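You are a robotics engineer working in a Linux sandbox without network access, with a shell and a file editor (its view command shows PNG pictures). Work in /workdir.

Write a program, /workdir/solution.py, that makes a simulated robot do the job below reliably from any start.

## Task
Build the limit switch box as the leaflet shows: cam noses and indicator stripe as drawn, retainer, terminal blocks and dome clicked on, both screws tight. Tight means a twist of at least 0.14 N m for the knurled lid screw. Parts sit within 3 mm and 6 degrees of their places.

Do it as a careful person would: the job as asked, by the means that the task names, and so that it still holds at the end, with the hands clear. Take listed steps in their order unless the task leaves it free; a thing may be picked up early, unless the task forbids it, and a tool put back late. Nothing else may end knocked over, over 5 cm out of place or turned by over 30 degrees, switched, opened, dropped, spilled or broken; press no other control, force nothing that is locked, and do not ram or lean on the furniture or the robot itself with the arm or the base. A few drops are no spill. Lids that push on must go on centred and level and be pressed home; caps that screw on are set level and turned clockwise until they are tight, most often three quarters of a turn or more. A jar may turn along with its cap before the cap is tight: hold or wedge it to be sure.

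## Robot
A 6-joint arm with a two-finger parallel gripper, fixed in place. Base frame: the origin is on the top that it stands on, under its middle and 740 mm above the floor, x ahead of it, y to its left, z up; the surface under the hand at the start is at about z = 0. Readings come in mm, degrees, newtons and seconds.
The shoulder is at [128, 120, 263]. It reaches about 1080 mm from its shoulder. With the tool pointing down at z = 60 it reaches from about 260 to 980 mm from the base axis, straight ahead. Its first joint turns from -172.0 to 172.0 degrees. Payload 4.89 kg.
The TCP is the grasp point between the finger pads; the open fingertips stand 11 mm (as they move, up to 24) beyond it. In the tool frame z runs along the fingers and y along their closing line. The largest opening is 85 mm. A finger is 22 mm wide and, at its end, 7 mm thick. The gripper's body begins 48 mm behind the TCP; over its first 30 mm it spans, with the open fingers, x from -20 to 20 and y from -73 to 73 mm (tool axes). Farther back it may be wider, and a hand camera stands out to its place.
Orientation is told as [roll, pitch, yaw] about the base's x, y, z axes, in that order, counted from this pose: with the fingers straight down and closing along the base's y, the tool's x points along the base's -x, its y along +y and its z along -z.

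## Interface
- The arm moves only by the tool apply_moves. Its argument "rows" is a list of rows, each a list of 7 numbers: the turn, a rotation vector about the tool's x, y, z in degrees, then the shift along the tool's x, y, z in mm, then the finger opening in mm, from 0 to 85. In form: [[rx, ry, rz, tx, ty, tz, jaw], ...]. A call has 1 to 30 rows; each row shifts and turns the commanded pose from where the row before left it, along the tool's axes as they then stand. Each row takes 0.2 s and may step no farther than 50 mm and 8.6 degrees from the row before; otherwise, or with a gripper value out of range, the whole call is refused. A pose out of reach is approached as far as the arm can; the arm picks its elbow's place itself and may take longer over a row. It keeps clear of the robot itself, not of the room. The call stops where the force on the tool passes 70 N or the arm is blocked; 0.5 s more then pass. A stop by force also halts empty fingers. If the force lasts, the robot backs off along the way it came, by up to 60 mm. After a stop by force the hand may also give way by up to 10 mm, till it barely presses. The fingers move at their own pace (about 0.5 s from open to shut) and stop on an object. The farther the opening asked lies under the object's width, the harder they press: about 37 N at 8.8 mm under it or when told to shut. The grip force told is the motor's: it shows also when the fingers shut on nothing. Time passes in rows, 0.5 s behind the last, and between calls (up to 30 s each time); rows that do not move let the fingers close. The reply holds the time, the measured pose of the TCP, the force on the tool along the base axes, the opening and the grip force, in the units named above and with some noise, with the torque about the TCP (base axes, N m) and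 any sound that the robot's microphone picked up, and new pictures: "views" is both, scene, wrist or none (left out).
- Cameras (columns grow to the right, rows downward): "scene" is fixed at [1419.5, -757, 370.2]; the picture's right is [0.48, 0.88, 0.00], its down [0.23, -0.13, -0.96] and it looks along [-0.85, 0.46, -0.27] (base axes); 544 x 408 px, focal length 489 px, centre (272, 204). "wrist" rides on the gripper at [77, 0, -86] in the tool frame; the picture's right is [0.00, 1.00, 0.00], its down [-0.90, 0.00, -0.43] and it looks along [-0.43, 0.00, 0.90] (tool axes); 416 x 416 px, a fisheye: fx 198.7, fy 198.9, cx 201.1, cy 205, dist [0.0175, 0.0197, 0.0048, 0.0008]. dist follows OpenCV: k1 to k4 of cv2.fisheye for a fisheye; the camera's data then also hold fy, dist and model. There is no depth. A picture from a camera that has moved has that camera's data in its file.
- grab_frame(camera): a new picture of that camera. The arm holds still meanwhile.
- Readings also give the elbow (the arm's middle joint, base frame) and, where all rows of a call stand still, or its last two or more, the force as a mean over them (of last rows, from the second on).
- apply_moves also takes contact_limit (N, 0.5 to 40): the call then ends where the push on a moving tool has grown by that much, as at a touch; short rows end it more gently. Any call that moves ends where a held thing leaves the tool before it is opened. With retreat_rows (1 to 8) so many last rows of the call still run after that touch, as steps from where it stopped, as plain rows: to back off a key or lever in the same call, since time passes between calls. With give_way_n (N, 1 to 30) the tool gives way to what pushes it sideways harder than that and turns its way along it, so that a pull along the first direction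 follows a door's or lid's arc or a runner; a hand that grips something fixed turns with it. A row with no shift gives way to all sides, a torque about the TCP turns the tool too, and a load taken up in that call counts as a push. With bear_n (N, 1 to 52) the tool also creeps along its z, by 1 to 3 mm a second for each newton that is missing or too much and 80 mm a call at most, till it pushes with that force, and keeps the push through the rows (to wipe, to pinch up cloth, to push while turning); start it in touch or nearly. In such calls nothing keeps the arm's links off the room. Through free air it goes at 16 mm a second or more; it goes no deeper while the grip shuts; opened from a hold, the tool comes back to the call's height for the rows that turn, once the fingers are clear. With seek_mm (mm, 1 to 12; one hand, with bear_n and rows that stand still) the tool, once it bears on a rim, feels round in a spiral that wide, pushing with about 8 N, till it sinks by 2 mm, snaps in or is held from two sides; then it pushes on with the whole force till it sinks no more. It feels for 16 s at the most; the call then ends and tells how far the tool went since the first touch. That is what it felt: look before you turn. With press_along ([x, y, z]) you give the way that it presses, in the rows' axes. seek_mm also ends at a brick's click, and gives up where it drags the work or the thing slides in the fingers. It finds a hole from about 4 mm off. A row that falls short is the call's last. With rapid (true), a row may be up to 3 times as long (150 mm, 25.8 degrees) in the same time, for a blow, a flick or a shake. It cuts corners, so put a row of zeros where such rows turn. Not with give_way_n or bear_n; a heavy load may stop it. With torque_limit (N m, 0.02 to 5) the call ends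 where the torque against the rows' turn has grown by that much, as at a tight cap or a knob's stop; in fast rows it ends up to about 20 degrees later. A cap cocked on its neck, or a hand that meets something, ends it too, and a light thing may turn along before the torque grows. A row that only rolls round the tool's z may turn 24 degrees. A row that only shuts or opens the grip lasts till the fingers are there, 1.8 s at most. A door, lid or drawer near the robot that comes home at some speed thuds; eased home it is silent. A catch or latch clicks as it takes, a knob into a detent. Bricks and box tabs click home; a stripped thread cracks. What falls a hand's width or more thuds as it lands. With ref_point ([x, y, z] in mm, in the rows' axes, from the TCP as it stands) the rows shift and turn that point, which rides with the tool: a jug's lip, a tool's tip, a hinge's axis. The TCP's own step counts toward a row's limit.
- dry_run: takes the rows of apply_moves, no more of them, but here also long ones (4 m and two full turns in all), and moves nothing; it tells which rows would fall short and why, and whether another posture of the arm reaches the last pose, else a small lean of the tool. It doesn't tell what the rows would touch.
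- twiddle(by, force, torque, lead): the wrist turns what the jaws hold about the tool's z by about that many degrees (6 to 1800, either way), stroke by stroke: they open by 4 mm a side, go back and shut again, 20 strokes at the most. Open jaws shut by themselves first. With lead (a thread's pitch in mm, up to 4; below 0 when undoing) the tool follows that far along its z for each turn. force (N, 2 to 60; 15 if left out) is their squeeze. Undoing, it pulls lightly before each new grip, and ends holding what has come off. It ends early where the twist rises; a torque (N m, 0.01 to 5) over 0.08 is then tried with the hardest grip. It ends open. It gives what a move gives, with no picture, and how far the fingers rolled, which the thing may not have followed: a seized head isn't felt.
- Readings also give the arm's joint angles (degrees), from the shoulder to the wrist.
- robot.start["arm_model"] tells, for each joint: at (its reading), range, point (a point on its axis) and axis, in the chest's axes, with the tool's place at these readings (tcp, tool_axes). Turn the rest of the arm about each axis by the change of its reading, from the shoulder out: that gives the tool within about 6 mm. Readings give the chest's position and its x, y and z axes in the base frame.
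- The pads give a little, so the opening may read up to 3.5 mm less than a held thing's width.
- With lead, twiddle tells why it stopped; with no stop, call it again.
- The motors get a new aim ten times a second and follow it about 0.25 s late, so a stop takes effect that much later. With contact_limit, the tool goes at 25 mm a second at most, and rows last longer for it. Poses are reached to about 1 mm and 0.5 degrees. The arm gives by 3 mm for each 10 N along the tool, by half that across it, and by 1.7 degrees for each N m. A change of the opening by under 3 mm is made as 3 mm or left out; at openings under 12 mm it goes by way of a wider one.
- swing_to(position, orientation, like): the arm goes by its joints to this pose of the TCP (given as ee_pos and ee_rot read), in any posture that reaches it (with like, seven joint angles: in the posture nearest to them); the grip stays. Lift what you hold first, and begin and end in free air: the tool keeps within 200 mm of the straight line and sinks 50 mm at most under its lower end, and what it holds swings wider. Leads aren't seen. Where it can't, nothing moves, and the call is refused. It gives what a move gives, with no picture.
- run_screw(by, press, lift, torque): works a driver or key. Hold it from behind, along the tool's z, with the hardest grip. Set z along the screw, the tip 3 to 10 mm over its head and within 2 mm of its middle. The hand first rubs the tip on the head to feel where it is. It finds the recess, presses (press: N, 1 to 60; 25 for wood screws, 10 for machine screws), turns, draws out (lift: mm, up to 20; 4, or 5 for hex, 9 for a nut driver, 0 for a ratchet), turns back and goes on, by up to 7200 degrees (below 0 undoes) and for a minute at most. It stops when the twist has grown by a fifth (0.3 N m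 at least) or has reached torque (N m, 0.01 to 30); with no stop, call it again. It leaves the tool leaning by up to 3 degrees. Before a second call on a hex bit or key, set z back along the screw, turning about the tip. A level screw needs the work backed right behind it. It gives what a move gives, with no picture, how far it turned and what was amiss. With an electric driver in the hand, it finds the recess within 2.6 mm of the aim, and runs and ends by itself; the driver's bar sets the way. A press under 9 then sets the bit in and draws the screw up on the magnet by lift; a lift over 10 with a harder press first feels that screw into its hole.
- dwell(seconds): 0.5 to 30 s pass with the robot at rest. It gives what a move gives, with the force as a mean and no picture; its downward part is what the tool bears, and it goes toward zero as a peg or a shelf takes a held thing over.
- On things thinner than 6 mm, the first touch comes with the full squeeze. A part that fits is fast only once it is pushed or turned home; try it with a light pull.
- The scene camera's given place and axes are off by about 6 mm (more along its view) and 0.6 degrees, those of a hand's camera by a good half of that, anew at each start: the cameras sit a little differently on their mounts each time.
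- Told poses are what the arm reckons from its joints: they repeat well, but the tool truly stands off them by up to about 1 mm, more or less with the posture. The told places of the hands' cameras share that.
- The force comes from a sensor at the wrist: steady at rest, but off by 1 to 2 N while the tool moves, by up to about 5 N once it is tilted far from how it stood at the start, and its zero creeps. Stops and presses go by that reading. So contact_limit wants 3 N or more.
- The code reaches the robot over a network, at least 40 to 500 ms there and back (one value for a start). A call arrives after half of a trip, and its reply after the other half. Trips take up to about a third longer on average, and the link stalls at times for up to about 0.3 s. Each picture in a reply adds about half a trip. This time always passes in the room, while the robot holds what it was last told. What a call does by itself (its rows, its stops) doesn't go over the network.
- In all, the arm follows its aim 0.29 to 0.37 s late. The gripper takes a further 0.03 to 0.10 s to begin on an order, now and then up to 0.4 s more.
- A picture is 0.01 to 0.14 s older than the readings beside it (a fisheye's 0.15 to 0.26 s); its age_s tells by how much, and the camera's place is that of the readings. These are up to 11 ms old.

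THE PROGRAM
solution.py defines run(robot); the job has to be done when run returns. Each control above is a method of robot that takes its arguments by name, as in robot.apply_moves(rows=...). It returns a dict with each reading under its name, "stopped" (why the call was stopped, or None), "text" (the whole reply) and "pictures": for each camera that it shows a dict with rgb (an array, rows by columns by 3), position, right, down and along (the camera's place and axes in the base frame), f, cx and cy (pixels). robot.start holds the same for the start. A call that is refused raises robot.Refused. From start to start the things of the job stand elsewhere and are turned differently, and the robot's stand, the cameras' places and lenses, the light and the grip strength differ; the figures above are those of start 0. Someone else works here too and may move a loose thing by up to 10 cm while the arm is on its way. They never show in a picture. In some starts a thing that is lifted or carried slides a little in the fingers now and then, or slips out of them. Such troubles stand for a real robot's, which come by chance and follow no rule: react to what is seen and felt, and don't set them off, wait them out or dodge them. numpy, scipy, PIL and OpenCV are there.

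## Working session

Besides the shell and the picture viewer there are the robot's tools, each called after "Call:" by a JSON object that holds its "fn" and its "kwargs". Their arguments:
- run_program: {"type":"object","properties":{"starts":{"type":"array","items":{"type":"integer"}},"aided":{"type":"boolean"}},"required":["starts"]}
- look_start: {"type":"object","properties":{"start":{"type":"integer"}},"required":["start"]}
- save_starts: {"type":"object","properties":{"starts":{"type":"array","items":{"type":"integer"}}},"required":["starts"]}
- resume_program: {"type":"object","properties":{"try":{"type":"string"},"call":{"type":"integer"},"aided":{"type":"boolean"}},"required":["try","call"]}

Start 0 reads:
time_s: 0.0
ee_pos: [494.5, -91.6, 320.2]
ee_rot: [0.0, 0.0, 0.0]
contact_force: [0.0, 0.0, 0.0]
torque: [0.0, 0.0, 0.0]
opening: 85.0
grasp_force: 0.1
joint angles: [-29.5, -6.6, 0.0, 114.9, 108.2, 90.0, -29.5]
elbow: [21.0, 29.9, 685.1]
chest position: [-0.2, 0.1, 263.0]
chest axes: [[1.0, 0.0, 0.0], [0.0, 1.0, 0.0], [0.0, 0.0, 1.0]]
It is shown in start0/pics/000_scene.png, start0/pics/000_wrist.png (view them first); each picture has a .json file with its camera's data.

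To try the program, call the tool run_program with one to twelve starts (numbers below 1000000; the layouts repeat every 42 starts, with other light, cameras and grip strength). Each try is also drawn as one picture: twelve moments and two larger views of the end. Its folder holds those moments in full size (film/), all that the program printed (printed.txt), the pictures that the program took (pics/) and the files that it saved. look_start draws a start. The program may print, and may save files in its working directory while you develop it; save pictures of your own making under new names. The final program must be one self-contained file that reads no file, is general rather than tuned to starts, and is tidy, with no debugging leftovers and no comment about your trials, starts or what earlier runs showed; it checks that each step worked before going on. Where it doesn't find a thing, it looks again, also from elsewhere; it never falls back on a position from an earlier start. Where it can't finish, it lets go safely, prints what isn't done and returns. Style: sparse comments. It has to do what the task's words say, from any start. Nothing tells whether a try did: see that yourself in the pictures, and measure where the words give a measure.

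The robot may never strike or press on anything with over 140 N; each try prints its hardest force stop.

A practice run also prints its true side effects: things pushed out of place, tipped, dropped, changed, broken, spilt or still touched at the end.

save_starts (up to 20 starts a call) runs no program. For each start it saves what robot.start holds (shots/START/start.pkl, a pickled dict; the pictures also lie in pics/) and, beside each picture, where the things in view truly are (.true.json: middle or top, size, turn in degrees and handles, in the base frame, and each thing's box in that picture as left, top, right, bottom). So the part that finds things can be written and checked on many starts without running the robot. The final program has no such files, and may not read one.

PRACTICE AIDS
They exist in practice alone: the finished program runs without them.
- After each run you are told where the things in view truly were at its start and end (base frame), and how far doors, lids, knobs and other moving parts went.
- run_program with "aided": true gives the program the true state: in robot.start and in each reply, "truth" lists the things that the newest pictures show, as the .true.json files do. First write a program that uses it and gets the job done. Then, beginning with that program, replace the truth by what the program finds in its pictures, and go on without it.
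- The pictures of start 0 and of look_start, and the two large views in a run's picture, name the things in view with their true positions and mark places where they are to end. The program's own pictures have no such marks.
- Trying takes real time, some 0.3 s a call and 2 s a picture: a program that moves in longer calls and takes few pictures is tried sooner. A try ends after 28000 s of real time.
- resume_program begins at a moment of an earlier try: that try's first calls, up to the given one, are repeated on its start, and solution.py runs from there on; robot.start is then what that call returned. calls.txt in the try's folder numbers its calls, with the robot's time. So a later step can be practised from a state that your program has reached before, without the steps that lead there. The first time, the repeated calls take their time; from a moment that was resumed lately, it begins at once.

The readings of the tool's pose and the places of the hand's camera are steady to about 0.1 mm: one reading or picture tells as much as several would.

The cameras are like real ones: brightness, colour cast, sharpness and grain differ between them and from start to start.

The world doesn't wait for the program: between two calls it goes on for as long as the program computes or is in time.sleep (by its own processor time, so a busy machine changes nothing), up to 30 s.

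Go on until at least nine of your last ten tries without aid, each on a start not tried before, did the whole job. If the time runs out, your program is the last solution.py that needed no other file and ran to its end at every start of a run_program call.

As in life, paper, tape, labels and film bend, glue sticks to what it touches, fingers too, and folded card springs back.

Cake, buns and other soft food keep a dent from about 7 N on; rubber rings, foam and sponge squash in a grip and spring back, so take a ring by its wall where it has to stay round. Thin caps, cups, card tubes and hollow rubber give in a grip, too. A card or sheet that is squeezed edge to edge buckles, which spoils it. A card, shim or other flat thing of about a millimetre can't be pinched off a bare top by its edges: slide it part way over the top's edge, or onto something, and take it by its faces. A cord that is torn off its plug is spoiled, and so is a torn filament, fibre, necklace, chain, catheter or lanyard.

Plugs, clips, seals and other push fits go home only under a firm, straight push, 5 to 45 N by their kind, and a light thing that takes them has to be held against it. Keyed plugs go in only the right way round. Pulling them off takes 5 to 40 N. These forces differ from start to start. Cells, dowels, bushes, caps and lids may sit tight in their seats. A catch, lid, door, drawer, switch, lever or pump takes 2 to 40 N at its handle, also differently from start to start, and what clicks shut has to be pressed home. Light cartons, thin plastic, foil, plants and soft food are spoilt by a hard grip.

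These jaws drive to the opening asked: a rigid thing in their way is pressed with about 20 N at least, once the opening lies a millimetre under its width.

```bash
cd /workdir; ls -laR . | head -50; cat start0/pics/*.json; nproc; free -g; python3 -c "import cv2, scipy, numpy; print(cv2.__version__, scipy.__version__, numpy.__version__)"
```

```text
.:
total 16
drwxr-xr-x  4 agent agent 4096 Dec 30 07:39 .
drwxr-xr-x 22 root  root  4096 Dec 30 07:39 ..
drwxr-xr-x  2 agent agent 4096 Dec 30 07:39 pics
drwxr-xr-x  3 agent agent 4096 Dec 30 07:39 start0

./pics:
total 8
drwxr-xr-x 2 agent agent 4096 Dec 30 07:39 .
drwxr-xr-x 4 agent agent 4096 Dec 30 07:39 ..

./start0:
total 12
drwxr-xr-x 3 agent agent 4096 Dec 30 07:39 .
drwxr-xr-x 4 agent agent 4096 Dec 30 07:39 ..
drwxr-xr-x 2 agent agent 4096 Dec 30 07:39 pics

./start0/pics:
total 572
drwxr-xr-x 2 agent agent   4096 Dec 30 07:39 .
drwxr-xr-x 3 agent agent   4096 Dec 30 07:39 ..
-rw-r--r-- 1 agent agent    196 Jan  1  1970 000_scene.json
-rw-r--r-- 1 agent agent 325231 Jan  1  1970 000_scene.png
-rw-r--r-- 1 agent agent    268 Jan  1  1970 000_wrist.json
-rw-r--r-- 1 agent agent 238612 Jan  1  1970 000_wrist.png
{"position": [1419.5, -757.0, 370.2], "right": [0.4777, 0.8785, 0.0], "down": [0.2346, -0.1276, -0.9637], "along": [-0.8466, 0.4603, -0.2671], "f": 488.7, "cx": 272.0, "cy": 204.0, "age_s": 0.081}{"position": [418.9, -91.4, 405.5], "right": [0.0001, 1.0, -0.0007], "down": [0.9031, 0.0002, 0.4295], "along": [0.4295, -0.0006, -0.9031], "f": 198.7, "cx": 201.1, "cy": 205.0, "fy": 198.9, "dist": [0.0175, 0.0197, 0.0048, 0.0008], "model": "fisheye", "age_s": 0.209}2
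               total        used        free      shared  buff/cache   available
Mem:               3           0           3           0           0           3
Swap:              0           0           0
4.12.0 1.16.1 2.3.5
```

View /workdir/start0/pics/000_scene.png

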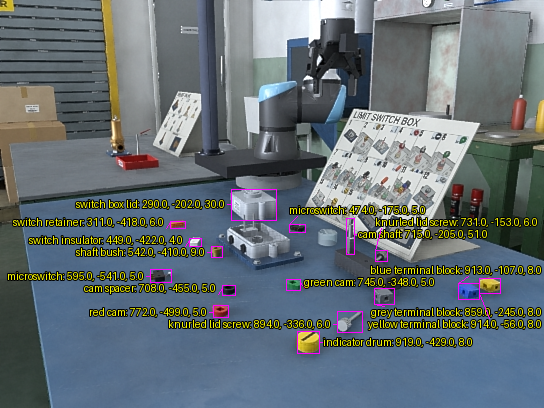

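View /workdir/start0/pics/000_wrist.png

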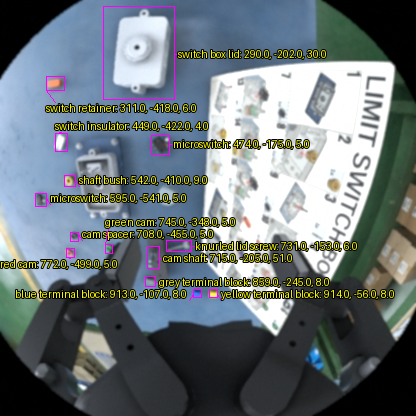

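Call:
{"fn": "save_starts", "kwargs": {"starts": [0,1,2,3,4,5,6,7,8,9,10,11,12,13,14,15,16,17,18,19]}}

```text
shots/0: start.pkl, pics/000_scene.true.json, pics/000_wrist.true.json
shots/1: start.pkl, pics/000_scene.true.json, pics/000_wrist.true.json
shots/2: start.pkl, pics/000_scene.true.json, pics/000_wrist.true.json
shots/3: start.pkl, pics/000_scene.true.json, pics/000_wrist.true.json
shots/4: start.pkl, pics/000_scene.true.json, pics/000_wrist.true.json
shots/5: start.pkl, pics/000_scene.true.json, pics/000_wrist.true.json
shots/6: start.pkl, pics/000_scene.true.json, pics/000_wrist.true.json
shots/7: start.pkl, pics/000_scene.true.json, pics/000_wrist.true.json
shots/8: start.pkl, pics/000_scene.true.json, pics/000_wrist.true.json
shots/9: start.pkl, pics/000_scene.true.json, pics/000_wrist.true.json
shots/10: start.pkl, pics/000_scene.true.json, pics/000_wrist.true.json
shots/11: start.pkl, pics/000_scene.true.json, pics/000_wrist.true.json
shots/12: start.pkl, pics/000_scene.true.json, pics/000_wrist.true.json
shots/13: start.pkl, pics/000_scene.true.json, pics/000_wrist.true.json
shots/14: start.pkl, pics/000_scene.true.json, pics/000_wrist.true.json
shots/15: start.pkl, pics/000_scene.true.json, pics/000_wrist.true.json
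shots/16: start.pkl, pics/000_scene.true.json, pics/000_wrist.true.json
shots/17: start.pkl, pics/000_scene.true.json, pics/000_wrist.true.json
shots/18: start.pkl, pics/000_scene.true.json, pics/000_wrist.true.json
shots/19: start.pkl, pics/000_scene.true.json, pics/000_wrist.true.json
```

Call:
{"fn": "look_start", "kwargs": {"start": 1}}

```text
time_s: 0.0
ee_pos: [619.6, 87.1, 352.8]
ee_rot: [0.0, 0.0, 0.0]
contact_force: [0.0, 0.0, 0.0]
torque: [0.0, 0.0, 0.0]
opening: 85.3
grasp_force: 0.1
joint angles: [-4.8, 9.2, 0.0, 93.7, 102.9, 90.0, -4.8]
elbow: [129.1, 1.1, 683.0]
chest position: [0.2, -0.1, 262.9]
chest axes: [[1.0, 0.0, 0.0], [0.0, 1.0, 0.0], [0.0, 0.0, 1.0]]
pictures: runs/002_start1/pics/000_scene.png, runs/002_start1/pics/000_wrist.png
```

```bash
cd /workdir; ls -R shots/0 runs; cat shots/0/pics/000_scene.true.json; echo; python3 -c "
import pickle
d=pickle.load(open('shots/0/start.pkl','rb'))
for k,v in d.items():
    if k=='pictures':
        for c,p in v.items(): print(c,{a:(b if a!='rgb' else b.shape) for a,b in p.items()})
    else: print(k,v)
"
```

```text
runs:
002_start1

runs/002_start1:
pics

runs/002_start1/pics:
000_scene.json
000_scene.png
000_wrist.json
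000_wrist.png

shots/0:
pics
start.pkl

shots/0/pics:
000_scene.json
000_scene.png
000_scene.true.json
000_wrist.json
000_wrist.png
000_wrist.true.json
{"time_s": 0.0, "things": [{"name": "shaft bush", "centre": [542.0, -410.0, 9.0], "size": [21.0, 21.0, 18.0], "yaw": 140.0, "tilt": 0, "foot_top_z": [0.0, 18.0], "box": [211, 246, 222, 257]}, {"name": "cam shaft", "centre": [715.0, -205.0, 51.0], "size": [10.0, 10.0, 93.0], "yaw": 0.0, "tilt": 0, "foot_top_z": [4.0, 97.0], "box": [346, 218, 354, 254]}, {"name": "red cam", "centre": [772.0, -499.0, 5.0], "size": [28.0, 23.0, 9.0], "yaw": 19.0, "tilt": 0, "foot_top_z": [0.0, 9.0], "box": [213, 305, 228, 317]}, {"name": "cam spacer", "centre": [708.0, -455.0, 5.0], "size": [21.0, 21.0, 9.0], "yaw": -35.0, "tilt": 0, "foot_top_z": [0.0, 9.0], "box": [222, 285, 235, 295]}, {"name": "green cam", "centre": [745.0, -348.0, 5.0], "size": [23.0, 28.0, 9.0], "yaw": 97.0, "tilt": 0, "foot_top_z": [0.0, 9.0], "box": [286, 279, 300, 290]}, {"name": "microswitch", "centre": [595.0, -541.0, 5.0], "size": [38.0, 34.0, 10.0], "yaw": 81.0, "tilt": 0, "foot_top_z": [0.0, 10.0], "box": [150, 269, 171, 282]}, {"name": "microswitch", "centre": [474.0, -175.0, 5.0], "size": [38.0, 34.0, 10.0], "yaw": 122.0, "tilt": 0, "foot_top_z": [0.0, 10.0], "box": [289, 224, 305, 232]}, {"name": "switch insulator", "centre": [449.0, -422.0, 4.0], "size": [18.0, 34.0, 8.0], "yaw": 57.0, "tilt": 0, "foot_top_z": [0.0, 8.0], "box": [189, 238, 201, 246]}, {"name": "switch box lid", "centre": [290.0, -202.0, 30.0], "size": [159.0, 88.0, 59.0], "yaw": -7.0, "tilt": 0, "foot_top_z": [0.0, 59.0], "box": [231, 189, 276, 220]}, {"name": "indicator drum", "centre": [919.0, -429.0, 8.0], "size": [30.0, 30.0, 16.0], "yaw": 111.0, "tilt": 0, "foot_top_z": [0.0, 16.0], "box":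 [297, 331, 319, 353]}, {"name": "switch retainer", "centre": [311.0, -418.0, 6.0], "size": [14.0, 34.0, 11.0], "yaw": -5.0, "tilt": 0, "foot_top_z": [0.0, 11.0], "box": [170, 221, 185, 228]}, {"name": "grey terminal block", "centre": [859.0, -245.0, 8.0], "size": [24.0, 15.0, 22.0], "yaw": -103.0, "tilt": 90, "foot_top_z": [0.0, 15.0], "box": [374, 288, 394, 304]}, {"name": "blue terminal block", "centre": [913.0, -107.0, 8.0], "size": [24.0, 15.0, 22.0], "yaw": 170.0, "tilt": 90, "foot_top_z": [0.0, 15.0], "box": [458, 283, 479, 299]}, {"name": "yellow terminal block", "centre": [914.0, -56.0, 8.0], "size": [24.0, 15.0, 22.0], "yaw": 177.0, "tilt": 90, "foot_top_z": [0.0, 15.0], "box": [479, 278, 500, 293]}, {"name": "knurled lid screw", "centre": [731.0, -153.0, 6.0], "size": [17.0, 17.0, 67.0], "yaw": -67.0, "tilt": 84, "foot_top_z": [-6.0, 19.0], "box": [375, 250, 387, 261]}, {"name": "knurled lid screw", "centre": [894.0, -336.0, 6.0], "size": [17.0, 17.0, 67.0], "yaw": 118.0, "tilt": 84, "foot_top_z": [-6.0, 19.0], "box": [337, 311, 362, 332]}]}
stopped None
text time_s: 0.0
ee_pos: [494.5, -91.6, 320.2]
ee_rot: [0.0, 0.0, 0.0]
contact_force: [0.0, 0.0, 0.0]
torque: [0.0, 0.0, 0.0]
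opening: 85.0
grasp_force: 0.1
joint angles: [-29.5, -6.6, 0.0, 114.9, 108.2, 90.0, -29.5]
elbow: [21.0, 29.9, 685.1]
chest position: [-0.2, 0.1, 263.0]
chest axes: [[1.0, 0.0, 0.0], [0.0, 1.0, 0.0], [0.0, 0.0, 1.0]]
time_s 0.0
ee_pos [494.5, -91.6, 320.2]
ee_rot [0.0, 0.0, 0.0]
contact_force [0.0, 0.0, 0.0]
torque [0.0, 0.0, 0.0]
opening 85.0
grasp_force 0.1
joint angles [-29.5, -6.6, 0.0, 114.9, 108.2, 90.0, -29.5]
elbow [21.0, 29.9, 685.1]
chest position [-0.2, 0.1, 263.0]
chest axes [[1.0, 0.0, 0.0], [0.0, 1.0, 0.0], [0.0, 0.0, 1.0]]
scene {'position': array([1419.5, -757. ,  370.2]), 'right': array([0.4777, 0.8785, 0.    ]), 'down': array([ 0.2346, -0.1276, -0.9637]), 'along': array([-0.8466,  0.4603, -0.2671]), 'f': 488.7, 'cx': 272.0, 'cy': 204.0, 'age_s': 0.081, 'rgb': (408, 544, 3)}
wrist {'position': array([418.9, -91.4, 405.5]), 'right': array([ 1.e-04,  1.e+00, -7.e-04]), 'down': array([9.031e-01, 2.000e-04, 4.295e-01]), 'along': array([ 4.295e-01, -6.000e-04, -9.031e-01]), 'f': 198.7, 'cx': 201.1, 'cy': 205.0, 'fy': 198.9, 'dist': array([0.0175, 0.0197, 0.0048, 0.0008]), 'model': 'fisheye', 'age_s': 0.209, 'rgb': (416, 416, 3)}
arm_model {'at': [-29.48, -6.59, 0.0, 114.86, 108.24, 90.0, -29.48], 'range': [[-170.0, 170.0], [-95.0, 112.0], [0.0, 0.0], [2.0, 164.0], [-66.0, 273.0], [-170.0, 170.0], [-175.0, 175.0]], 'point': [[60.0, 0.0, 0.0], [127.9, 120.1, 0.0], [127.9, 120.1, 0.0], [21.0, 30.1, 422.2], [345.0, -153.1, 299.3], [407.5, -42.5, 299.3], [494.5, -91.7, 199.3]], 'axis': [[0.0, 0.0, 1.0], [0.4921, 0.8705, 0.0], [0.0, 0.0, 0.0], [0.4921, 0.8705, 0.0], [-0.4921, -0.8705, 0.0], [-0.8705, 0.4921, 0.0005], [-0.0004, 0.0003, -1.0]], 'slides': [False, False, False, False, False, False, False], 'tcp': [494.5, -91.7, 57.2], 'tool_axes': [[-1.0, -0.0001, 0.0004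], [-0.0001, 1.0, 0.0003], [-0.0004, 0.0003, -1.0]]}
```

View /workdir/runs/002_start1/pics/000_scene.png

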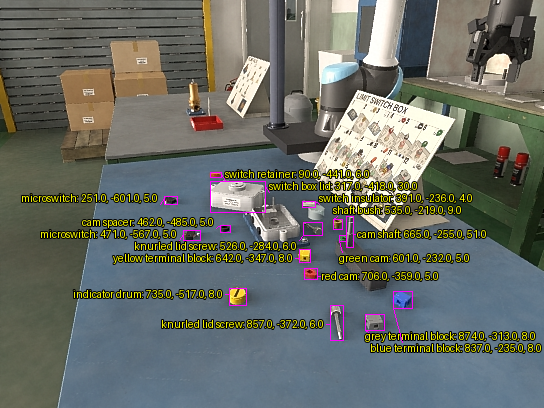

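View /workdir/runs/002_start1/pics/000_wrist.png

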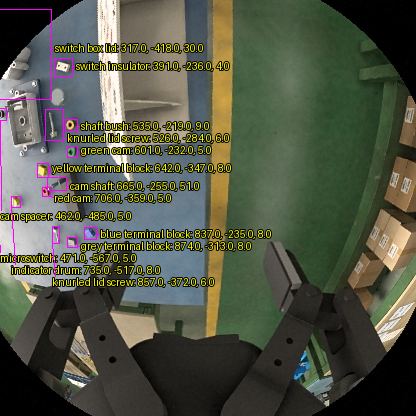

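```bash
cd /workdir; mkdir -p v; python3 -c "
from PIL import Image
im=Image.open('shots/0/pics/000_scene.png'); im.crop((130,90,544,380)).resize((414*4,290*4),Image.LANCZOS).save('v/a.png')
ims=[Image.open(f'shots/{i}/pics/000_scene.png') for i in range(2,14)]
M=Image.new('RGB',(544*3,408*4))
for i,m in enumerate(ims): M.paste(m,((i%3)*544,(i//3)*408))
M.save('v/b.png')
"
python3 - <<'E'
import json,pickle
for i in range(20):
    d=pickle.load(open(f'/workdir/shots/{i}/start.pkl','rb'))
    t=json.load(open(f'/workdir/shots/{i}/pics/000_scene.true.json'))['things']
    print(i,d['ee_pos'],d['ee_rot'],d['pictures']['scene']['position'],d['pictures']['scene']['f'],d['pictures']['wrist']['f'],len(t))
E
```

```text
0 [494.5, -91.6, 320.2] [0.0, 0.0, 0.0] [1419.5 -757.   370.2] 488.7 198.7 16
1 [619.6, 87.1, 352.8] [0.0, 0.0, 0.0] [1341.7 -633.5  476.7] 406.6 198.7 16
2 [620.7, 168.0, 353.0] [0.0, 0.0, 0.0] [-277.3 -606.   400.7] 457.8 198.7 16
3 [393.5, -333.8, 269.3] [0.0, 0.0, 0.0] [1261.2 -603.2  485.5] 478.0 198.7 16
4 [474.4, -214.0, 337.0] [-0.1, 0.0, 0.1] [-351.9 -788.4  422.9] 487.5 198.7 16
5 [420.7, -364.9, 337.3] [0.0, 0.0, 0.1] [1377.7 -578.7  545.5] 481.1 198.7 16
6 [518.6, -111.3, 341.4] [0.0, 0.0, 0.0] [-270.1 -793.7  384.6] 507.9 198.7 16
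7 [621.4, 122.2, 353.2] [-0.1, -0.1, 0.1] [-277.8 -701.8  404.2] 492.3 198.7 16
8 [224.2, -495.2, 359.8] [0.0, 0.0, 0.0] [1267.  -696.3  352.5] 477.4 198.7 16
9 [549.5, 316.3, 361.2] [0.0, -0.1, 0.0] [1375.7  526.4  509.7] 403.5 198.7 16
10 [452.8, -89.9, 363.2] [0.0, 0.1, 0.0] [1540.3  102.3  535.1] 560.5 198.7 16
11 [581.8, 40.9, 299.0] [0.0, 0.0, 0.1] [1144.7 -853.7  509.8] 474.2 198.7 16
12 [419.8, -100.7, 313.3] [0.0, 0.0, 0.0] [ 1215.3 -1043.2   339.4] 504.3 198.7 16
13 [413.0, -453.2, 311.6] [0.0, 0.0, 0.1] [  841.9 -1121.8   530.5] 522.5 198.7 16
14 [593.9, -119.8, 334.2] [0.0, 0.0, 0.0] [1222.7 -847.7  454.6] 483.6 198.7 16
15 [512.4, 72.0, 369.8] [0.0, 0.1, -0.1] [1299.3 -754.4  467.9] 509.2 198.7 16
16 [276.6, -483.9, 311.5] [0.1, 0.1, 0.1] [ -742.1 -1269.1   436.5] 560.5 198.7 16
17 [430.1, -66.1, 304.3] [0.0, 0.0, 0.0] [1428.8 -624.9  386.1] 512.3 198.7 16
18 [423.7, -286.3, 367.1] [0.0, 0.0, 0.0] [ 1225.7 -1051.4   509.9] 502.5 198.7 16
19 [467.2, -68.6, 341.1] [0.2, -0.1, 0.0] [1319.9 -917.   496.6] 508.8 198.7 16
```

View /workdir/v/a.png

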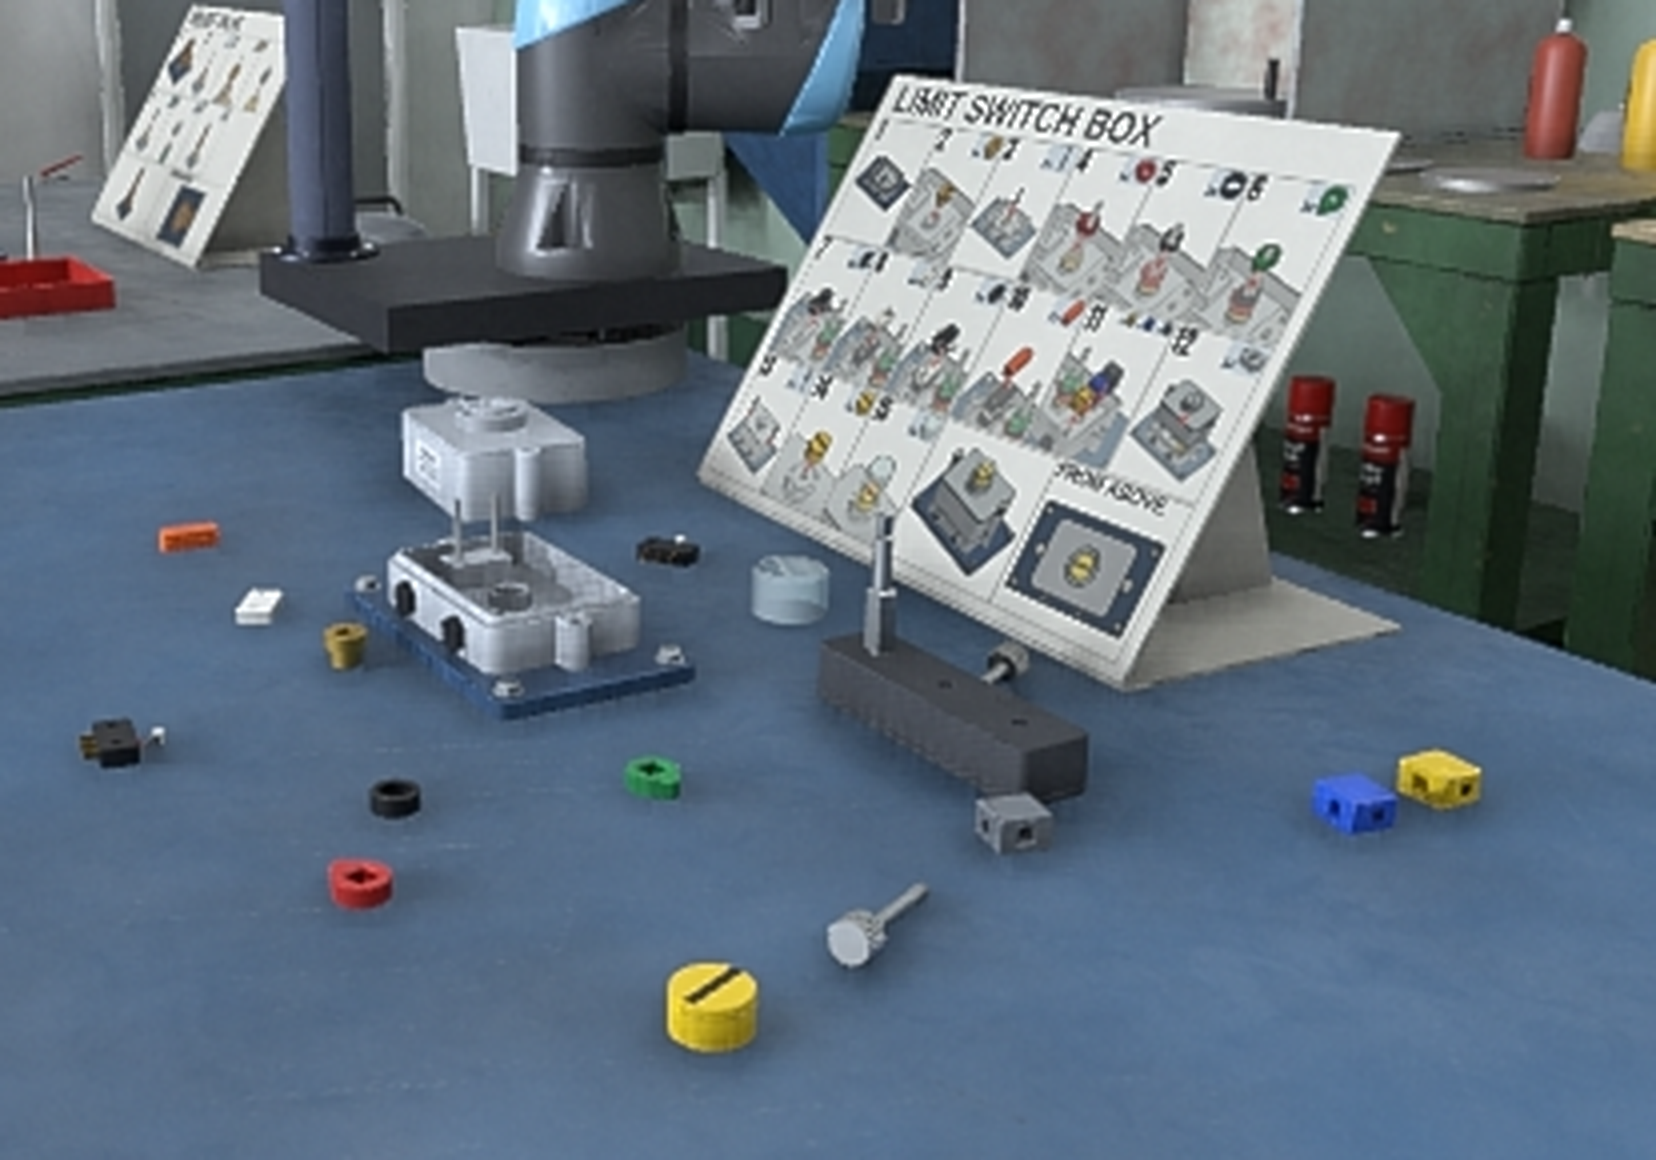

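View /workdir/v/b.png

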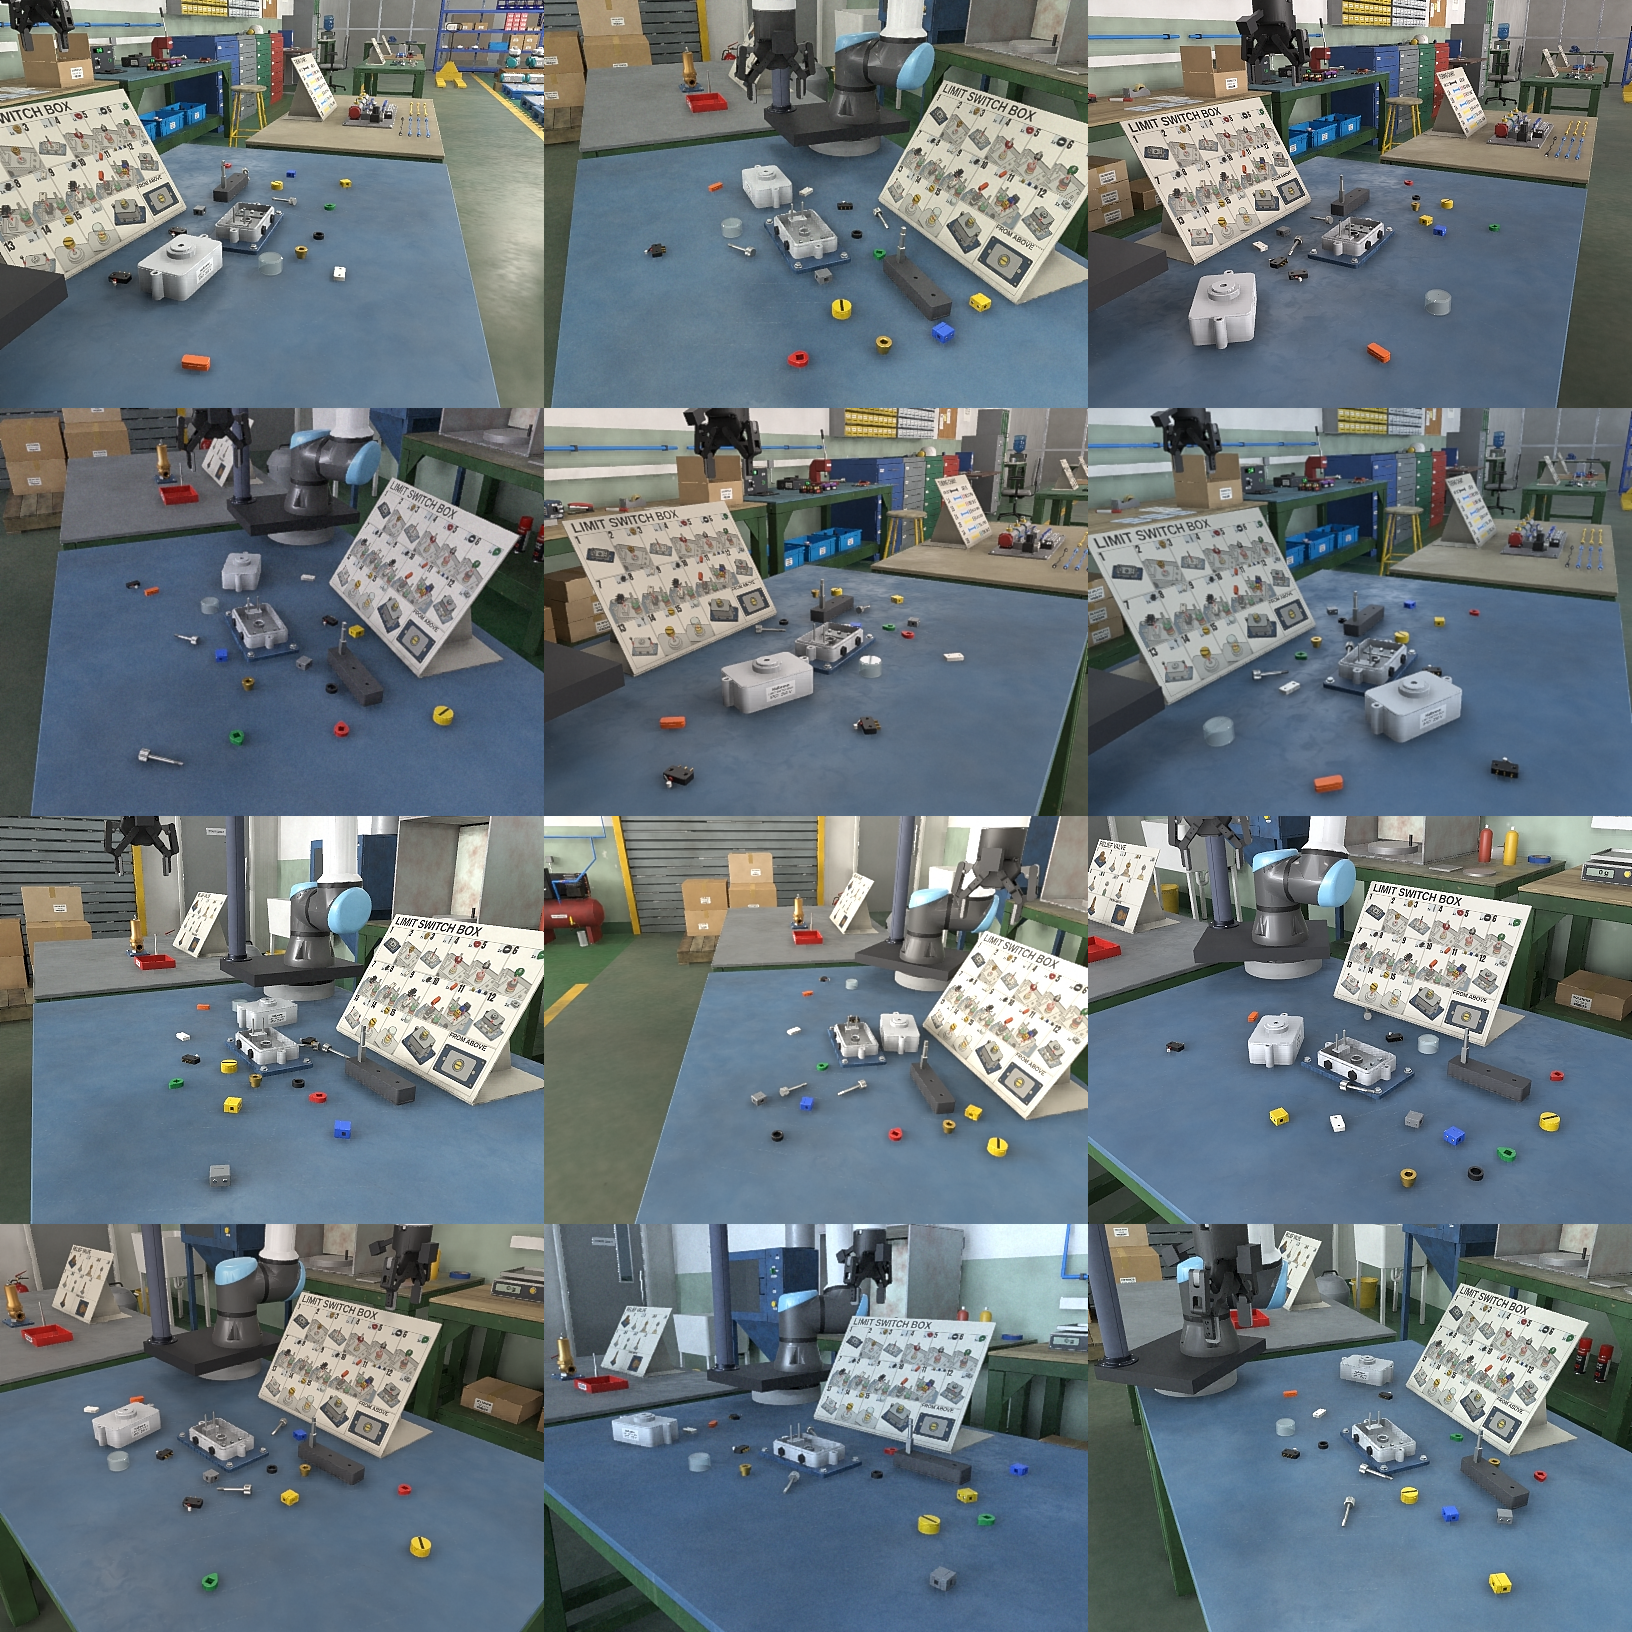

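Call:
{"fn": "save_starts", "kwargs": {"starts": [20,21,22,23,24,25,26,27,28,29,30,31,32,33,34,35,36,37,38,39]}}

```text
shots/20: start.pkl, pics/000_scene.true.json, pics/000_wrist.true.json
shots/21: start.pkl, pics/000_scene.true.json, pics/000_wrist.true.json
shots/22: start.pkl, pics/000_scene.true.json, pics/000_wrist.true.json
shots/23: start.pkl, pics/000_scene.true.json, pics/000_wrist.true.json
shots/24: start.pkl, pics/000_scene.true.json, pics/000_wrist.true.json
shots/25: start.pkl, pics/000_scene.true.json, pics/000_wrist.true.json
shots/26: start.pkl, pics/000_scene.true.json, pics/000_wrist.true.json
shots/27: start.pkl, pics/000_scene.true.json, pics/000_wrist.true.json
shots/28: start.pkl, pics/000_scene.true.json, pics/000_wrist.true.json
shots/29: start.pkl, pics/000_scene.true.json, pics/000_wrist.true.json
shots/30: start.pkl, pics/000_scene.true.json, pics/000_wrist.true.json
shots/31: start.pkl, pics/000_scene.true.json, pics/000_wrist.true.json
shots/32: start.pkl, pics/000_scene.true.json, pics/000_wrist.true.json
shots/33: start.pkl, pics/000_scene.true.json, pics/000_wrist.true.json
shots/34: start.pkl, pics/000_scene.true.json, pics/000_wrist.true.json
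shots/35: start.pkl, pics/000_scene.true.json, pics/000_wrist.true.json
shots/36: start.pkl, pics/000_scene.true.json, pics/000_wrist.true.json
shots/37: start.pkl, pics/000_scene.true.json, pics/000_wrist.true.json
shots/38: start.pkl, pics/000_scene.true.json, pics/000_wrist.true.json
shots/39: start.pkl, pics/000_scene.true.json, pics/000_wrist.true.json
```

Call:
{"fn": "save_starts", "kwargs": {"starts": [40,41,42,43,44,84,85]}}

```text
shots/40: start.pkl, pics/000_scene.true.json, pics/000_wrist.true.json
shots/41: start.pkl, pics/000_scene.true.json, pics/000_wrist.true.json
shots/42: start.pkl, pics/000_scene.true.json, pics/000_wrist.true.json
shots/43: start.pkl, pics/000_scene.true.json, pics/000_wrist.true.json
shots/44: start.pkl, pics/000_scene.true.json, pics/000_wrist.true.json
shots/84: start.pkl, pics/000_scene.true.json, pics/000_wrist.true.json
shots/85: start.pkl, pics/000_scene.true.json, pics/000_wrist.true.json
```

```bash
cd /workdir; python3 - <<'E'
import json,pickle,collections,numpy as np
S=collections.defaultdict(list)
for i in list(range(45))+[84,85]:
    d=pickle.load(open(f'/workdir/shots/{i}/start.pkl','rb'))
    t=json.load(open(f'/workdir/shots/{i}/pics/000_scene.true.json'))['things']
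    sh=[a for a in t if a['name']=='cam shaft']
    print(i,d['ee_pos'],d['pictures']['scene']['position'],d['chest position'],len(t),sh[0]['centre'] if sh else None, sh[0]['yaw'] if sh else None, sh[0]['foot_top_z'] if sh else None)
    for a in t: S[a['name']].append(a)
for n,l in S.items():
    c=np.array([a['centre'] for a in l]); r=np.hypot(c[:,0],c[:,1])
    print(n,len(l),set(tuple(a['size']) for a in l),collections.Counter(a['tilt'] for a in l),c.min(0),c.max(0),r.min().round(),r.max().round(), set(k for a in l for k in a)-{'name','centre','size','yaw','tilt','foot_top_z','box'})
E
```

```text
0 [494.5, -91.6, 320.2] [1419.5 -757.   370.2] [-0.2, 0.1, 263.0] 16 [715.0, -205.0, 51.0] 0.0 [4.0, 97.0]
1 [619.6, 87.1, 352.8] [1341.7 -633.5  476.7] [0.2, -0.1, 262.9] 16 [665.0, -255.0, 51.0] 0.0 [4.0, 97.0]
2 [620.7, 168.0, 353.0] [-277.3 -606.   400.7] [-0.1, 0.1, 263.0] 16 [715.0, -205.0, 51.0] 0.0 [4.0, 97.0]
3 [393.5, -333.8, 269.3] [1261.2 -603.2  485.5] [-0.0, 0.1, 262.9] 16 [665.0, -205.0, 51.0] 0.0 [4.0, 97.0]
4 [474.4, -214.0, 337.0] [-351.9 -788.4  422.9] [-0.1, -0.1, 262.9] 16 [665.0, -255.0, 51.0] 0.0 [4.0, 97.0]
5 [420.7, -364.9, 337.3] [1377.7 -578.7  545.5] [-0.2, 0.1, 262.9] 16 [715.0, -205.0, 51.0] 0.0 [4.0, 97.0]
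6 [518.6, -111.3, 341.4] [-270.1 -793.7  384.6] [0.0, 0.0, 263.1] 16 [715.0, -205.0, 51.0] 0.0 [4.0, 97.0]
7 [621.4, 122.2, 353.2] [-277.8 -701.8  404.2] [-0.0, -0.1, 263.0] 16 [665.0, -255.0, 51.0] 0.0 [4.0, 97.0]
8 [224.2, -495.2, 359.8] [1267.  -696.3  352.5] [-0.1, -0.1, 262.8] 16 [615.0, -205.0, 51.0] 0.0 [4.0, 97.0]
9 [549.5, 316.3, 361.2] [1375.7  526.4  509.7] [-0.1, -0.2, 262.9] 16 [615.0, 255.0, 51.0] 45.0 [4.0, 97.0]
10 [452.8, -89.9, 363.2] [1540.3  102.3  535.1] [-0.1, -0.0, 263.1] 16 [650.0, 361.0, 51.0] 45.0 [4.0, 97.0]
11 [581.8, 40.9, 299.0] [1144.7 -853.7  509.8] [-0.2, -0.1, 263.0] 16 [565.0, -205.0, 51.0] 0.0 [4.0, 97.0]
12 [419.8, -100.7, 313.3] [ 1215.3 -1043.2   339.4] [-0.1, 0.0, 263.1] 16 [665.0, -255.0, 51.0] 0.0 [4.0, 97.0]
13 [413.0, -453.2, 311.6] [  841.9 -1121.8   530.5] [-0.2, -0.0, 263.1] 16 [785.0, -226.0, 51.0] -45.0 [4.0, 97.0]
14 [593.9, -119.8, 334.2] [1222.7 -847.7  454.6] [-0.1, 0.1, 263.0] 16 [715.0, -155.0, 51.0] 0.0 [4.0, 97.0]
15 [512.4, 72.0, 369.8] [1299.3 -754.4  467.9] [-0.1, -0.0, 263.3] 16 [665.0, -255.0, 51.0] 0.0 [4.0, 97.0]
16 [276.6, -483.9, 311.5] [ -742.1 -1269.1   436.5] [-0.1, 0.1, 263.0] 16 [445.0, -665.0, 51.0] -90.0 [4.0, 97.0]
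17 [430.1, -66.1, 304.3] [1428.8 -624.9  386.1] [0.2, -0.0, 263.1] 16 [715.0, -255.0, 51.0] 0.0 [4.0, 97.0]
18 [423.7, -286.3, 367.1] [ 1225.7 -1051.4   509.9] [-0.0, -0.2, 262.7] 16 [715.0, -205.0, 51.0] 0.0 [4.0, 97.0]
19 [467.2, -68.6, 341.1] [1319.9 -917.   496.6] [0.2, -0.3, 263.1] 16 [715.0, -205.0, 51.0] 0.0 [4.0, 97.0]
20 [619.8, 97.3, 353.0] [1220.1 -760.2  565.6] [-0.1, -0.2, 262.9] 16 [665.0, -205.0, 51.0] 0.0 [4.0, 97.0]
21 [392.5, 357.2, 356.6] [1470.    26.   508.4] [-0.0, 0.1, 262.9] 16 [544.0, 325.0, 51.0] 45.0 [4.0, 97.0]
22 [418.9, 175.7, 337.1] [ 553.3 -920.3  509.5] [0.0, -0.0, 262.9] 16 [580.0, 219.0, 51.0] 45.0 [4.0, 97.0]
23 [620.8, 154.2, 352.6] [1146.4 -792.2  481.3] [0.0, -0.0, 262.9] 16 [665.0, -155.0, 51.0] 0.0 [4.0, 97.0]
24 [586.8, 240.1, 310.0] [  682.1 -1148.4   578.4] [-0.1, -0.2, 262.8] 16 [785.0, -226.0, 51.0] -45.0 [4.0, 97.0]
25 [473.0, 82.7, 285.5] [ 945.6 -917.9  441.5] [-0.1, -0.0, 263.1] 16 [785.0, -155.0, 51.0] -45.0 [4.0, 97.0]
26 [644.4, 56.4, 269.0] [1311.5 -730.4  473.3] [-0.1, 0.2, 262.9] 16 [715.0, -255.0, 51.0] 0.0 [4.0, 97.0]
27 [575.6, -113.9, 334.2] [ 1513.9 -1047.9   715.3] [0.1, -0.1, 262.9] 16 [665.0, -255.0, 51.0] 0.0 [4.0, 97.0]
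28 [236.6, -542.7, 341.8] [1290.4 -901.6  418.5] [-0.1, 0.0, 262.8] 16 [715.0, -205.0, 51.0] 0.0 [4.0, 97.0]
29 [618.1, 69.4, 353.1] [1238.5 -733.3  546.9] [-0.0, 0.1, 262.9] 16 [615.0, -255.0, 51.0] 0.0 [4.0, 97.0]
30 [607.5, 7.4, 352.8] [-517.2 -573.9  328.1] [-0.1, -0.0, 263.0] 16 [565.0, -255.0, 51.0] 0.0 [4.0, 97.0]
31 [470.6, -298.8, 302.0] [1431.  -454.2  408.2] [-0.1, -0.1, 262.9] 16 [715.0, -155.0, 51.0] 0.0 [4.0, 97.0]
32 [456.2, -325.7, 317.0] [ 1173.6 -1028.4   495.4] [0.2, -0.0, 263.1] 16 [665.0, -255.0, 51.0] 0.0 [4.0, 97.0]
33 [474.3, -33.1, 342.1] [-269.4 -846.7  526.4] [0.1, 0.1, 263.1] 16 [715.0, -205.0, 51.0] 0.0 [4.0, 97.0]
34 [618.1, 70.8, 353.1] [1396.3 -565.8  360.8] [0.1, -0.0, 262.9] 16 [665.0, -255.0, 51.0] 0.0 [4.0, 97.0]
35 [466.5, -95.7, 303.9] [ 1471.2 -1102.1   470.5] [-0.1, 0.0, 263.0] 16 [615.0, -255.0, 51.0] 0.0 [4.0, 97.0]
36 [579.1, -153.2, 373.1] [1341.5 -820.9  359.6] [0.0, -0.0, 263.1] 16 [715.0, -205.0, 51.0] 0.0 [4.0, 97.0]
37 [427.8, -98.9, 328.6] [1721.3 -916.2  603.8] [-0.1, -0.1, 263.0] 16 [715.0, -255.0, 51.0] 0.0 [4.0, 97.0]
38 [560.3, 38.3, 290.0] [  705.8 -1146.7   367.2] [-0.1, -0.1, 263.1] 16 [785.0, -226.0, 51.0] -45.0 [4.0, 97.0]
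39 [273.6, -568.2, 293.6] [-351.1 -741.3  546.8] [-0.0, -0.0, 263.1] 16 [665.0, -255.0, 51.0] 0.0 [4.0, 97.0]
40 [609.3, 28.1, 313.2] [-239.8 -596.9  420.3] [0.0, 0.0, 263.0] 16 [715.0, -255.0, 51.0] 0.0 [4.0, 97.0]
41 [164.5, -593.5, 311.7] [1413.9 -636.3  504.3] [-0.3, -0.1, 263.0] 16 [615.0, -255.0, 51.0] 0.0 [4.0, 97.0]
42 [212.1, -421.6, 314.6] [1356.  -834.2  458. ] [0.2, -0.1, 262.9] 16 [715.0, -205.0, 51.0] 0.0 [4.0, 97.0]
43 [559.9, 102.0, 365.2] [1253.9 -879.7  338.8] [-0.0, -0.0, 262.8] 16 [665.0, -255.0, 51.0] 0.0 [4.0, 97.0]
44 [620.2, 168.6, 352.9] [1236.2 -857.4  449. ] [0.0, 0.2, 263.2] 16 [715.0, -205.0, 51.0] 0.0 [4.0, 97.0]
84 [562.8, -119.1, 328.4] [1657.2 -906.9  662.5] [0.2, -0.1, 262.9] 16 [715.0, -205.0, 51.0] 0.0 [4.0, 97.0]
85 [619.4, 87.3, 353.0] [1146.1 -988.2  398.6] [-0.0, -0.1, 263.1] 16 [665.0, -255.0, 51.0] 0.0 [4.0, 97.0]
shaft bush 47 {(21.0, 21.0, 18.0)} Counter({0: 47}) [ 342. -836.    9.] [955. 420.   9.] 518.0 981.0 set()
cam shaft 47 {(10.0, 10.0, 93.0)} Counter({0: 47}) [ 445. -665.   51.] [785. 361.  51.] 601.0 817.0 set()
red cam 46 {(28.0, 23.0, 9.0)} Counter({0: 46}) [ 197. -638.    5.] [966. 529.   5.] 541.0 1018.0 set()
cam spacer 47 {(21.0, 21.0, 9.0)} Counter({0: 47}) [ 197. -755.    5.] [954. 308.   5.] 519.0 1003.0 set()
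green cam 47 {(23.0, 28.0, 9.0)} Counter({0: 47}) [ 136. -732.    5.] [990. 365.   5.] 540.0 1026.0 set()
microswitch 94 {(38.0, 34.0, 10.0)} Counter({0: 94}) [  44. -690.    5.] [734. 266.   5.] 220.0 808.0 set()
switch insulator 46 {(18.0, 34.0, 8.0)} Counter({0: 46}) [  31. -642.    4.] [789. 130.   4.] 211.0 836.0 set()
switch box lid 47 {(159.0, 88.0, 59.0)} Counter({0: 47}) [  64. -665.   30.] [572. 198.  30.] 287.0 747.0 set()
indicator drum 47 {(30.0, 30.0, 16.0)} Counter({0: 47}) [ 443. -723.    8.] [932. 522.   8.] 482.0 1048.0 set()
switch retainer 47 {(14.0, 34.0, 11.0)} Counter({0: 47}) [  41. -569.    6.] [416. 162.   6.] 216.0 616.0 set()
grey terminal block 47 {(24.0, 15.0, 22.0)} Counter({90: 47}) [ 279. -812.    8.] [1006.  243.    8.] 402.0 1096.0 set()
blue terminal block 47 {(24.0, 15.0, 22.0)} Counter({90: 47}) [ 282. -672.    8.] [935. 373.   8.] 508.0 988.0 set()
yellow terminal block 47 {(24.0, 15.0, 22.0)} Counter({90: 47}) [ 141. -657.    8.] [978. 389.   8.] 622.0 1060.0 set()
knurled lid screw 94 {(17.0, 17.0, 67.0)} Counter({84: 91, 94: 2, 97: 1}) [ 350. -917.    6.] [971. 316.  13.] 414.0 1023.0 set()
clear dome 2 {(41.0, 41.0, 26.0)} Counter({0: 2}) [ 322. -445.   13.] [ 411. -414.   13.] 549.0 583.0 set()
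```

```bash
cd /workdir; python3 - <<'E'
import json,numpy as np
c=json.load(open('shots/0/pics/000_scene.json'))
def ray(u,v): return np.array(c['along'])+np.array(c['right'])*(u-c['cx'])/c['f']+np.array(c['down'])*(v-c['cy'])/c['f']
def hit(u,v,z=0):
    r=ray(u,v);p=np.array(c['position']);return p+r*(z-p[2])/r[2]
f=lambda x,y:(130+x/4,90+y/4)
A=hit(*f(697,478));B=hit(*f(1120,686));print(A,B,hit(*f(1400,627)))
e=(B-A)/np.linalg.norm(B-A)
for P,(x,y) in ((A,(897,75)),(B,(1400,132))):
    r=ray(*f(x,y));p=np.array(c['position']);t=(P-p)@e/(r@e);print(p+r*t)
for q in [(345,605),(503,718),(695,682),(820,695),(1028,812),(1087,797),(790,610)]: print(q,hit(*f(*q)))
E
```

```text
[337.40537754 -68.61689417   0.        ] [753.894191   -82.38869862   0.        ] [7.63425391e+02 1.10073457e+02 5.68434189e-14]
[342.41091098  82.76113984 265.04132572]
[758.97355947  71.22226483 266.23524582]
(345, 605) [ 459.40589583 -376.14631964    0.        ]
(503, 718) [ 643.11976291 -370.24302583    0.        ]
(695, 682) [ 648.38041063 -265.42031748    0.        ]
(820, 695) [ 692.09787553 -220.39423179    0.        ]
(1028, 812) [ 841.15133023 -218.52732096    0.        ]
(1087, 797) [ 842.05732608 -185.99071725    0.        ]
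(790, 610) [ 584.315175  -163.4035389    0.       ]
```

```bash
mkdir -p /workdir/dev; cd /workdir; cat > dev/base.py <<'E'
import numpy as np, cv2, pickle, time
from scipy.spatial.transform import Rotation as Rot
R0=np.diag([-1.,1,-1])
def rpy(a): return Rot.from_euler('xyz',a,degrees=True).as_matrix()@R0
def rz(a): return Rot.from_euler('z',a,degrees=True).as_matrix()
def rx(a): return Rot.from_euler('x',a,degrees=True).as_matrix()
def ry(a): return Rot.from_euler('y',a,degrees=True).as_matrix()
class Arm:
    def __init__(s,robot):
        s.r=robot; s.take(robot.start); s.jaw=85.; s.log=[]
    def take(s,d):
        s.d=d; s.p=np.array(d['ee_pos'],float); s.R=rpy(d['ee_rot']); return d
    def rows(s,p0,R0_,p,R,jaw,step=45,turn=8):
        rv=Rot.from_matrix(R0_.T@R).as_rotvec(); 
        n=max(1,int(np.ceil(max(np.linalg.norm(p-p0)/step,np.degrees(np.linalg.norm(rv))/turn))))
        out=[];Rc=R0_
        for i in range(n):
            out.append([*np.degrees(rv/n),*(Rc.T@(p-p0)/n),jaw]); Rc=Rc@Rot.from_rotvec(rv/n).as_matrix()
        return [[float(x) for x in r] for r in out]
    def go(s,p,R=None,jaw=None,step=45,**k):
        p=np.array(p,float); R=s.R if R is None else R
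        if jaw is not None: s.jaw=jaw
        rows=s.rows(s.p,s.R,p,R,s.jaw,step)
        while rows:
            kk=dict(k)
            if len(rows)>30: kk.pop('views',None)
            d=s.take(s.r.apply_moves(rows=rows[:30],**kk)); rows=rows[30:]
            if d['stopped']: print('STOP',d['stopped']); break
        return d
    def snap(s,tag,cam='wrist'):
        d=s.r.grab_frame(camera=cam)
        s.log.append(dict(tag=tag,pic=d['pictures'][cam],p=s.p.copy(),R=s.R.copy(),truth=d.get('truth'),opening=s.d['opening']))
        return d
    def save(s,name='log.pkl'): pickle.dump(s.log,open(name,'wb'))
CAMP=np.array([77.,0,-86]); CAMR=np.array([[0,1,0],[-0.9031,0,-0.4295],[-0.4295,0,0.9031]]).T
def cam_pose(c,along,right):
    along=np.array(along,float);along/=np.linalg.norm(along);right=np.array(right,float);right-=along*(right@along);right/=np.linalg.norm(right)
    Rc=np.c_[right,np.cross(along,right),along]; R=Rot.from_matrix(Rc@CAMR.T).as_matrix()
    return np.array(c)-R@CAMP,R
E
cat > dev/e1.py <<'E'
def run(robot):
    a=Arm(robot)
    n=np.array([0,-0.866,0.5]); u=np.array([0,0.5,0.866])
    d=a.go([500,-300,330]); print(d['text'])
    d=a.go([500,-300,330],rz(90)@R0); print(d['text'])
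    for h,xs in ((235,(400,470,540,610,680)),(150,(680,610,540,470,400)),(75,(400,470,540,610,680))):
        for x in xs:
            t=np.array([x,-75,0])+u*h
            al=-n if h>100 else rx(-12)@(-n)
            p,R=cam_pose(t-al*150,al,[1,0,0])
            R=R
            d=a.go(p,R); print(p.round(1),d['ee_pos'],d['ee_rot'],d['joint angles'],d['stopped'])
            a.snap(f'leaf{h}_{x}')
    print(d['text'], list(d))
    a.save()
E
python3 - <<'E'
exec(open('/workdir/dev/base.py').read())
n=np.array([0,-0.866,0.5]); u=np.array([0,0.5,0.866])
for h in (235,150,75):
  for sg in (1,-1):
    t=np.array([500,-75,0])+u*h
    p,R=cam_pose(t+n*150,-n,[sg,0,0]); print(h,sg,p.round(),R.round(2).T.tolist())
E
```

```text
235 1 [500.  -8. 195.] [[0.0, 0.08, 1.0], [1.0, 0.0, -0.0], [-0.0, 1.0, -0.08]]
235 -1 [500.  25. 251.] [[0.0, -0.82, -0.57], [-1.0, 0.0, -0.0], [0.0, 0.57, -0.82]]
150 1 [500. -50. 121.] [[0.0, 0.08, 1.0], [1.0, 0.0, -0.0], [-0.0, 1.0, -0.08]]
150 -1 [500. -18. 178.] [[0.0, -0.82, -0.57], [-1.0, 0.0, -0.0], [0.0, 0.57, -0.82]]
75 1 [500. -88.  56.] [[0.0, 0.08, 1.0], [1.0, 0.0, -0.0], [-0.0, 1.0, -0.08]]
75 -1 [500. -55. 113.] [[0.0, -0.82, -0.57], [-1.0, 0.0, -0.0], [0.0, 0.57, -0.82]]
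```

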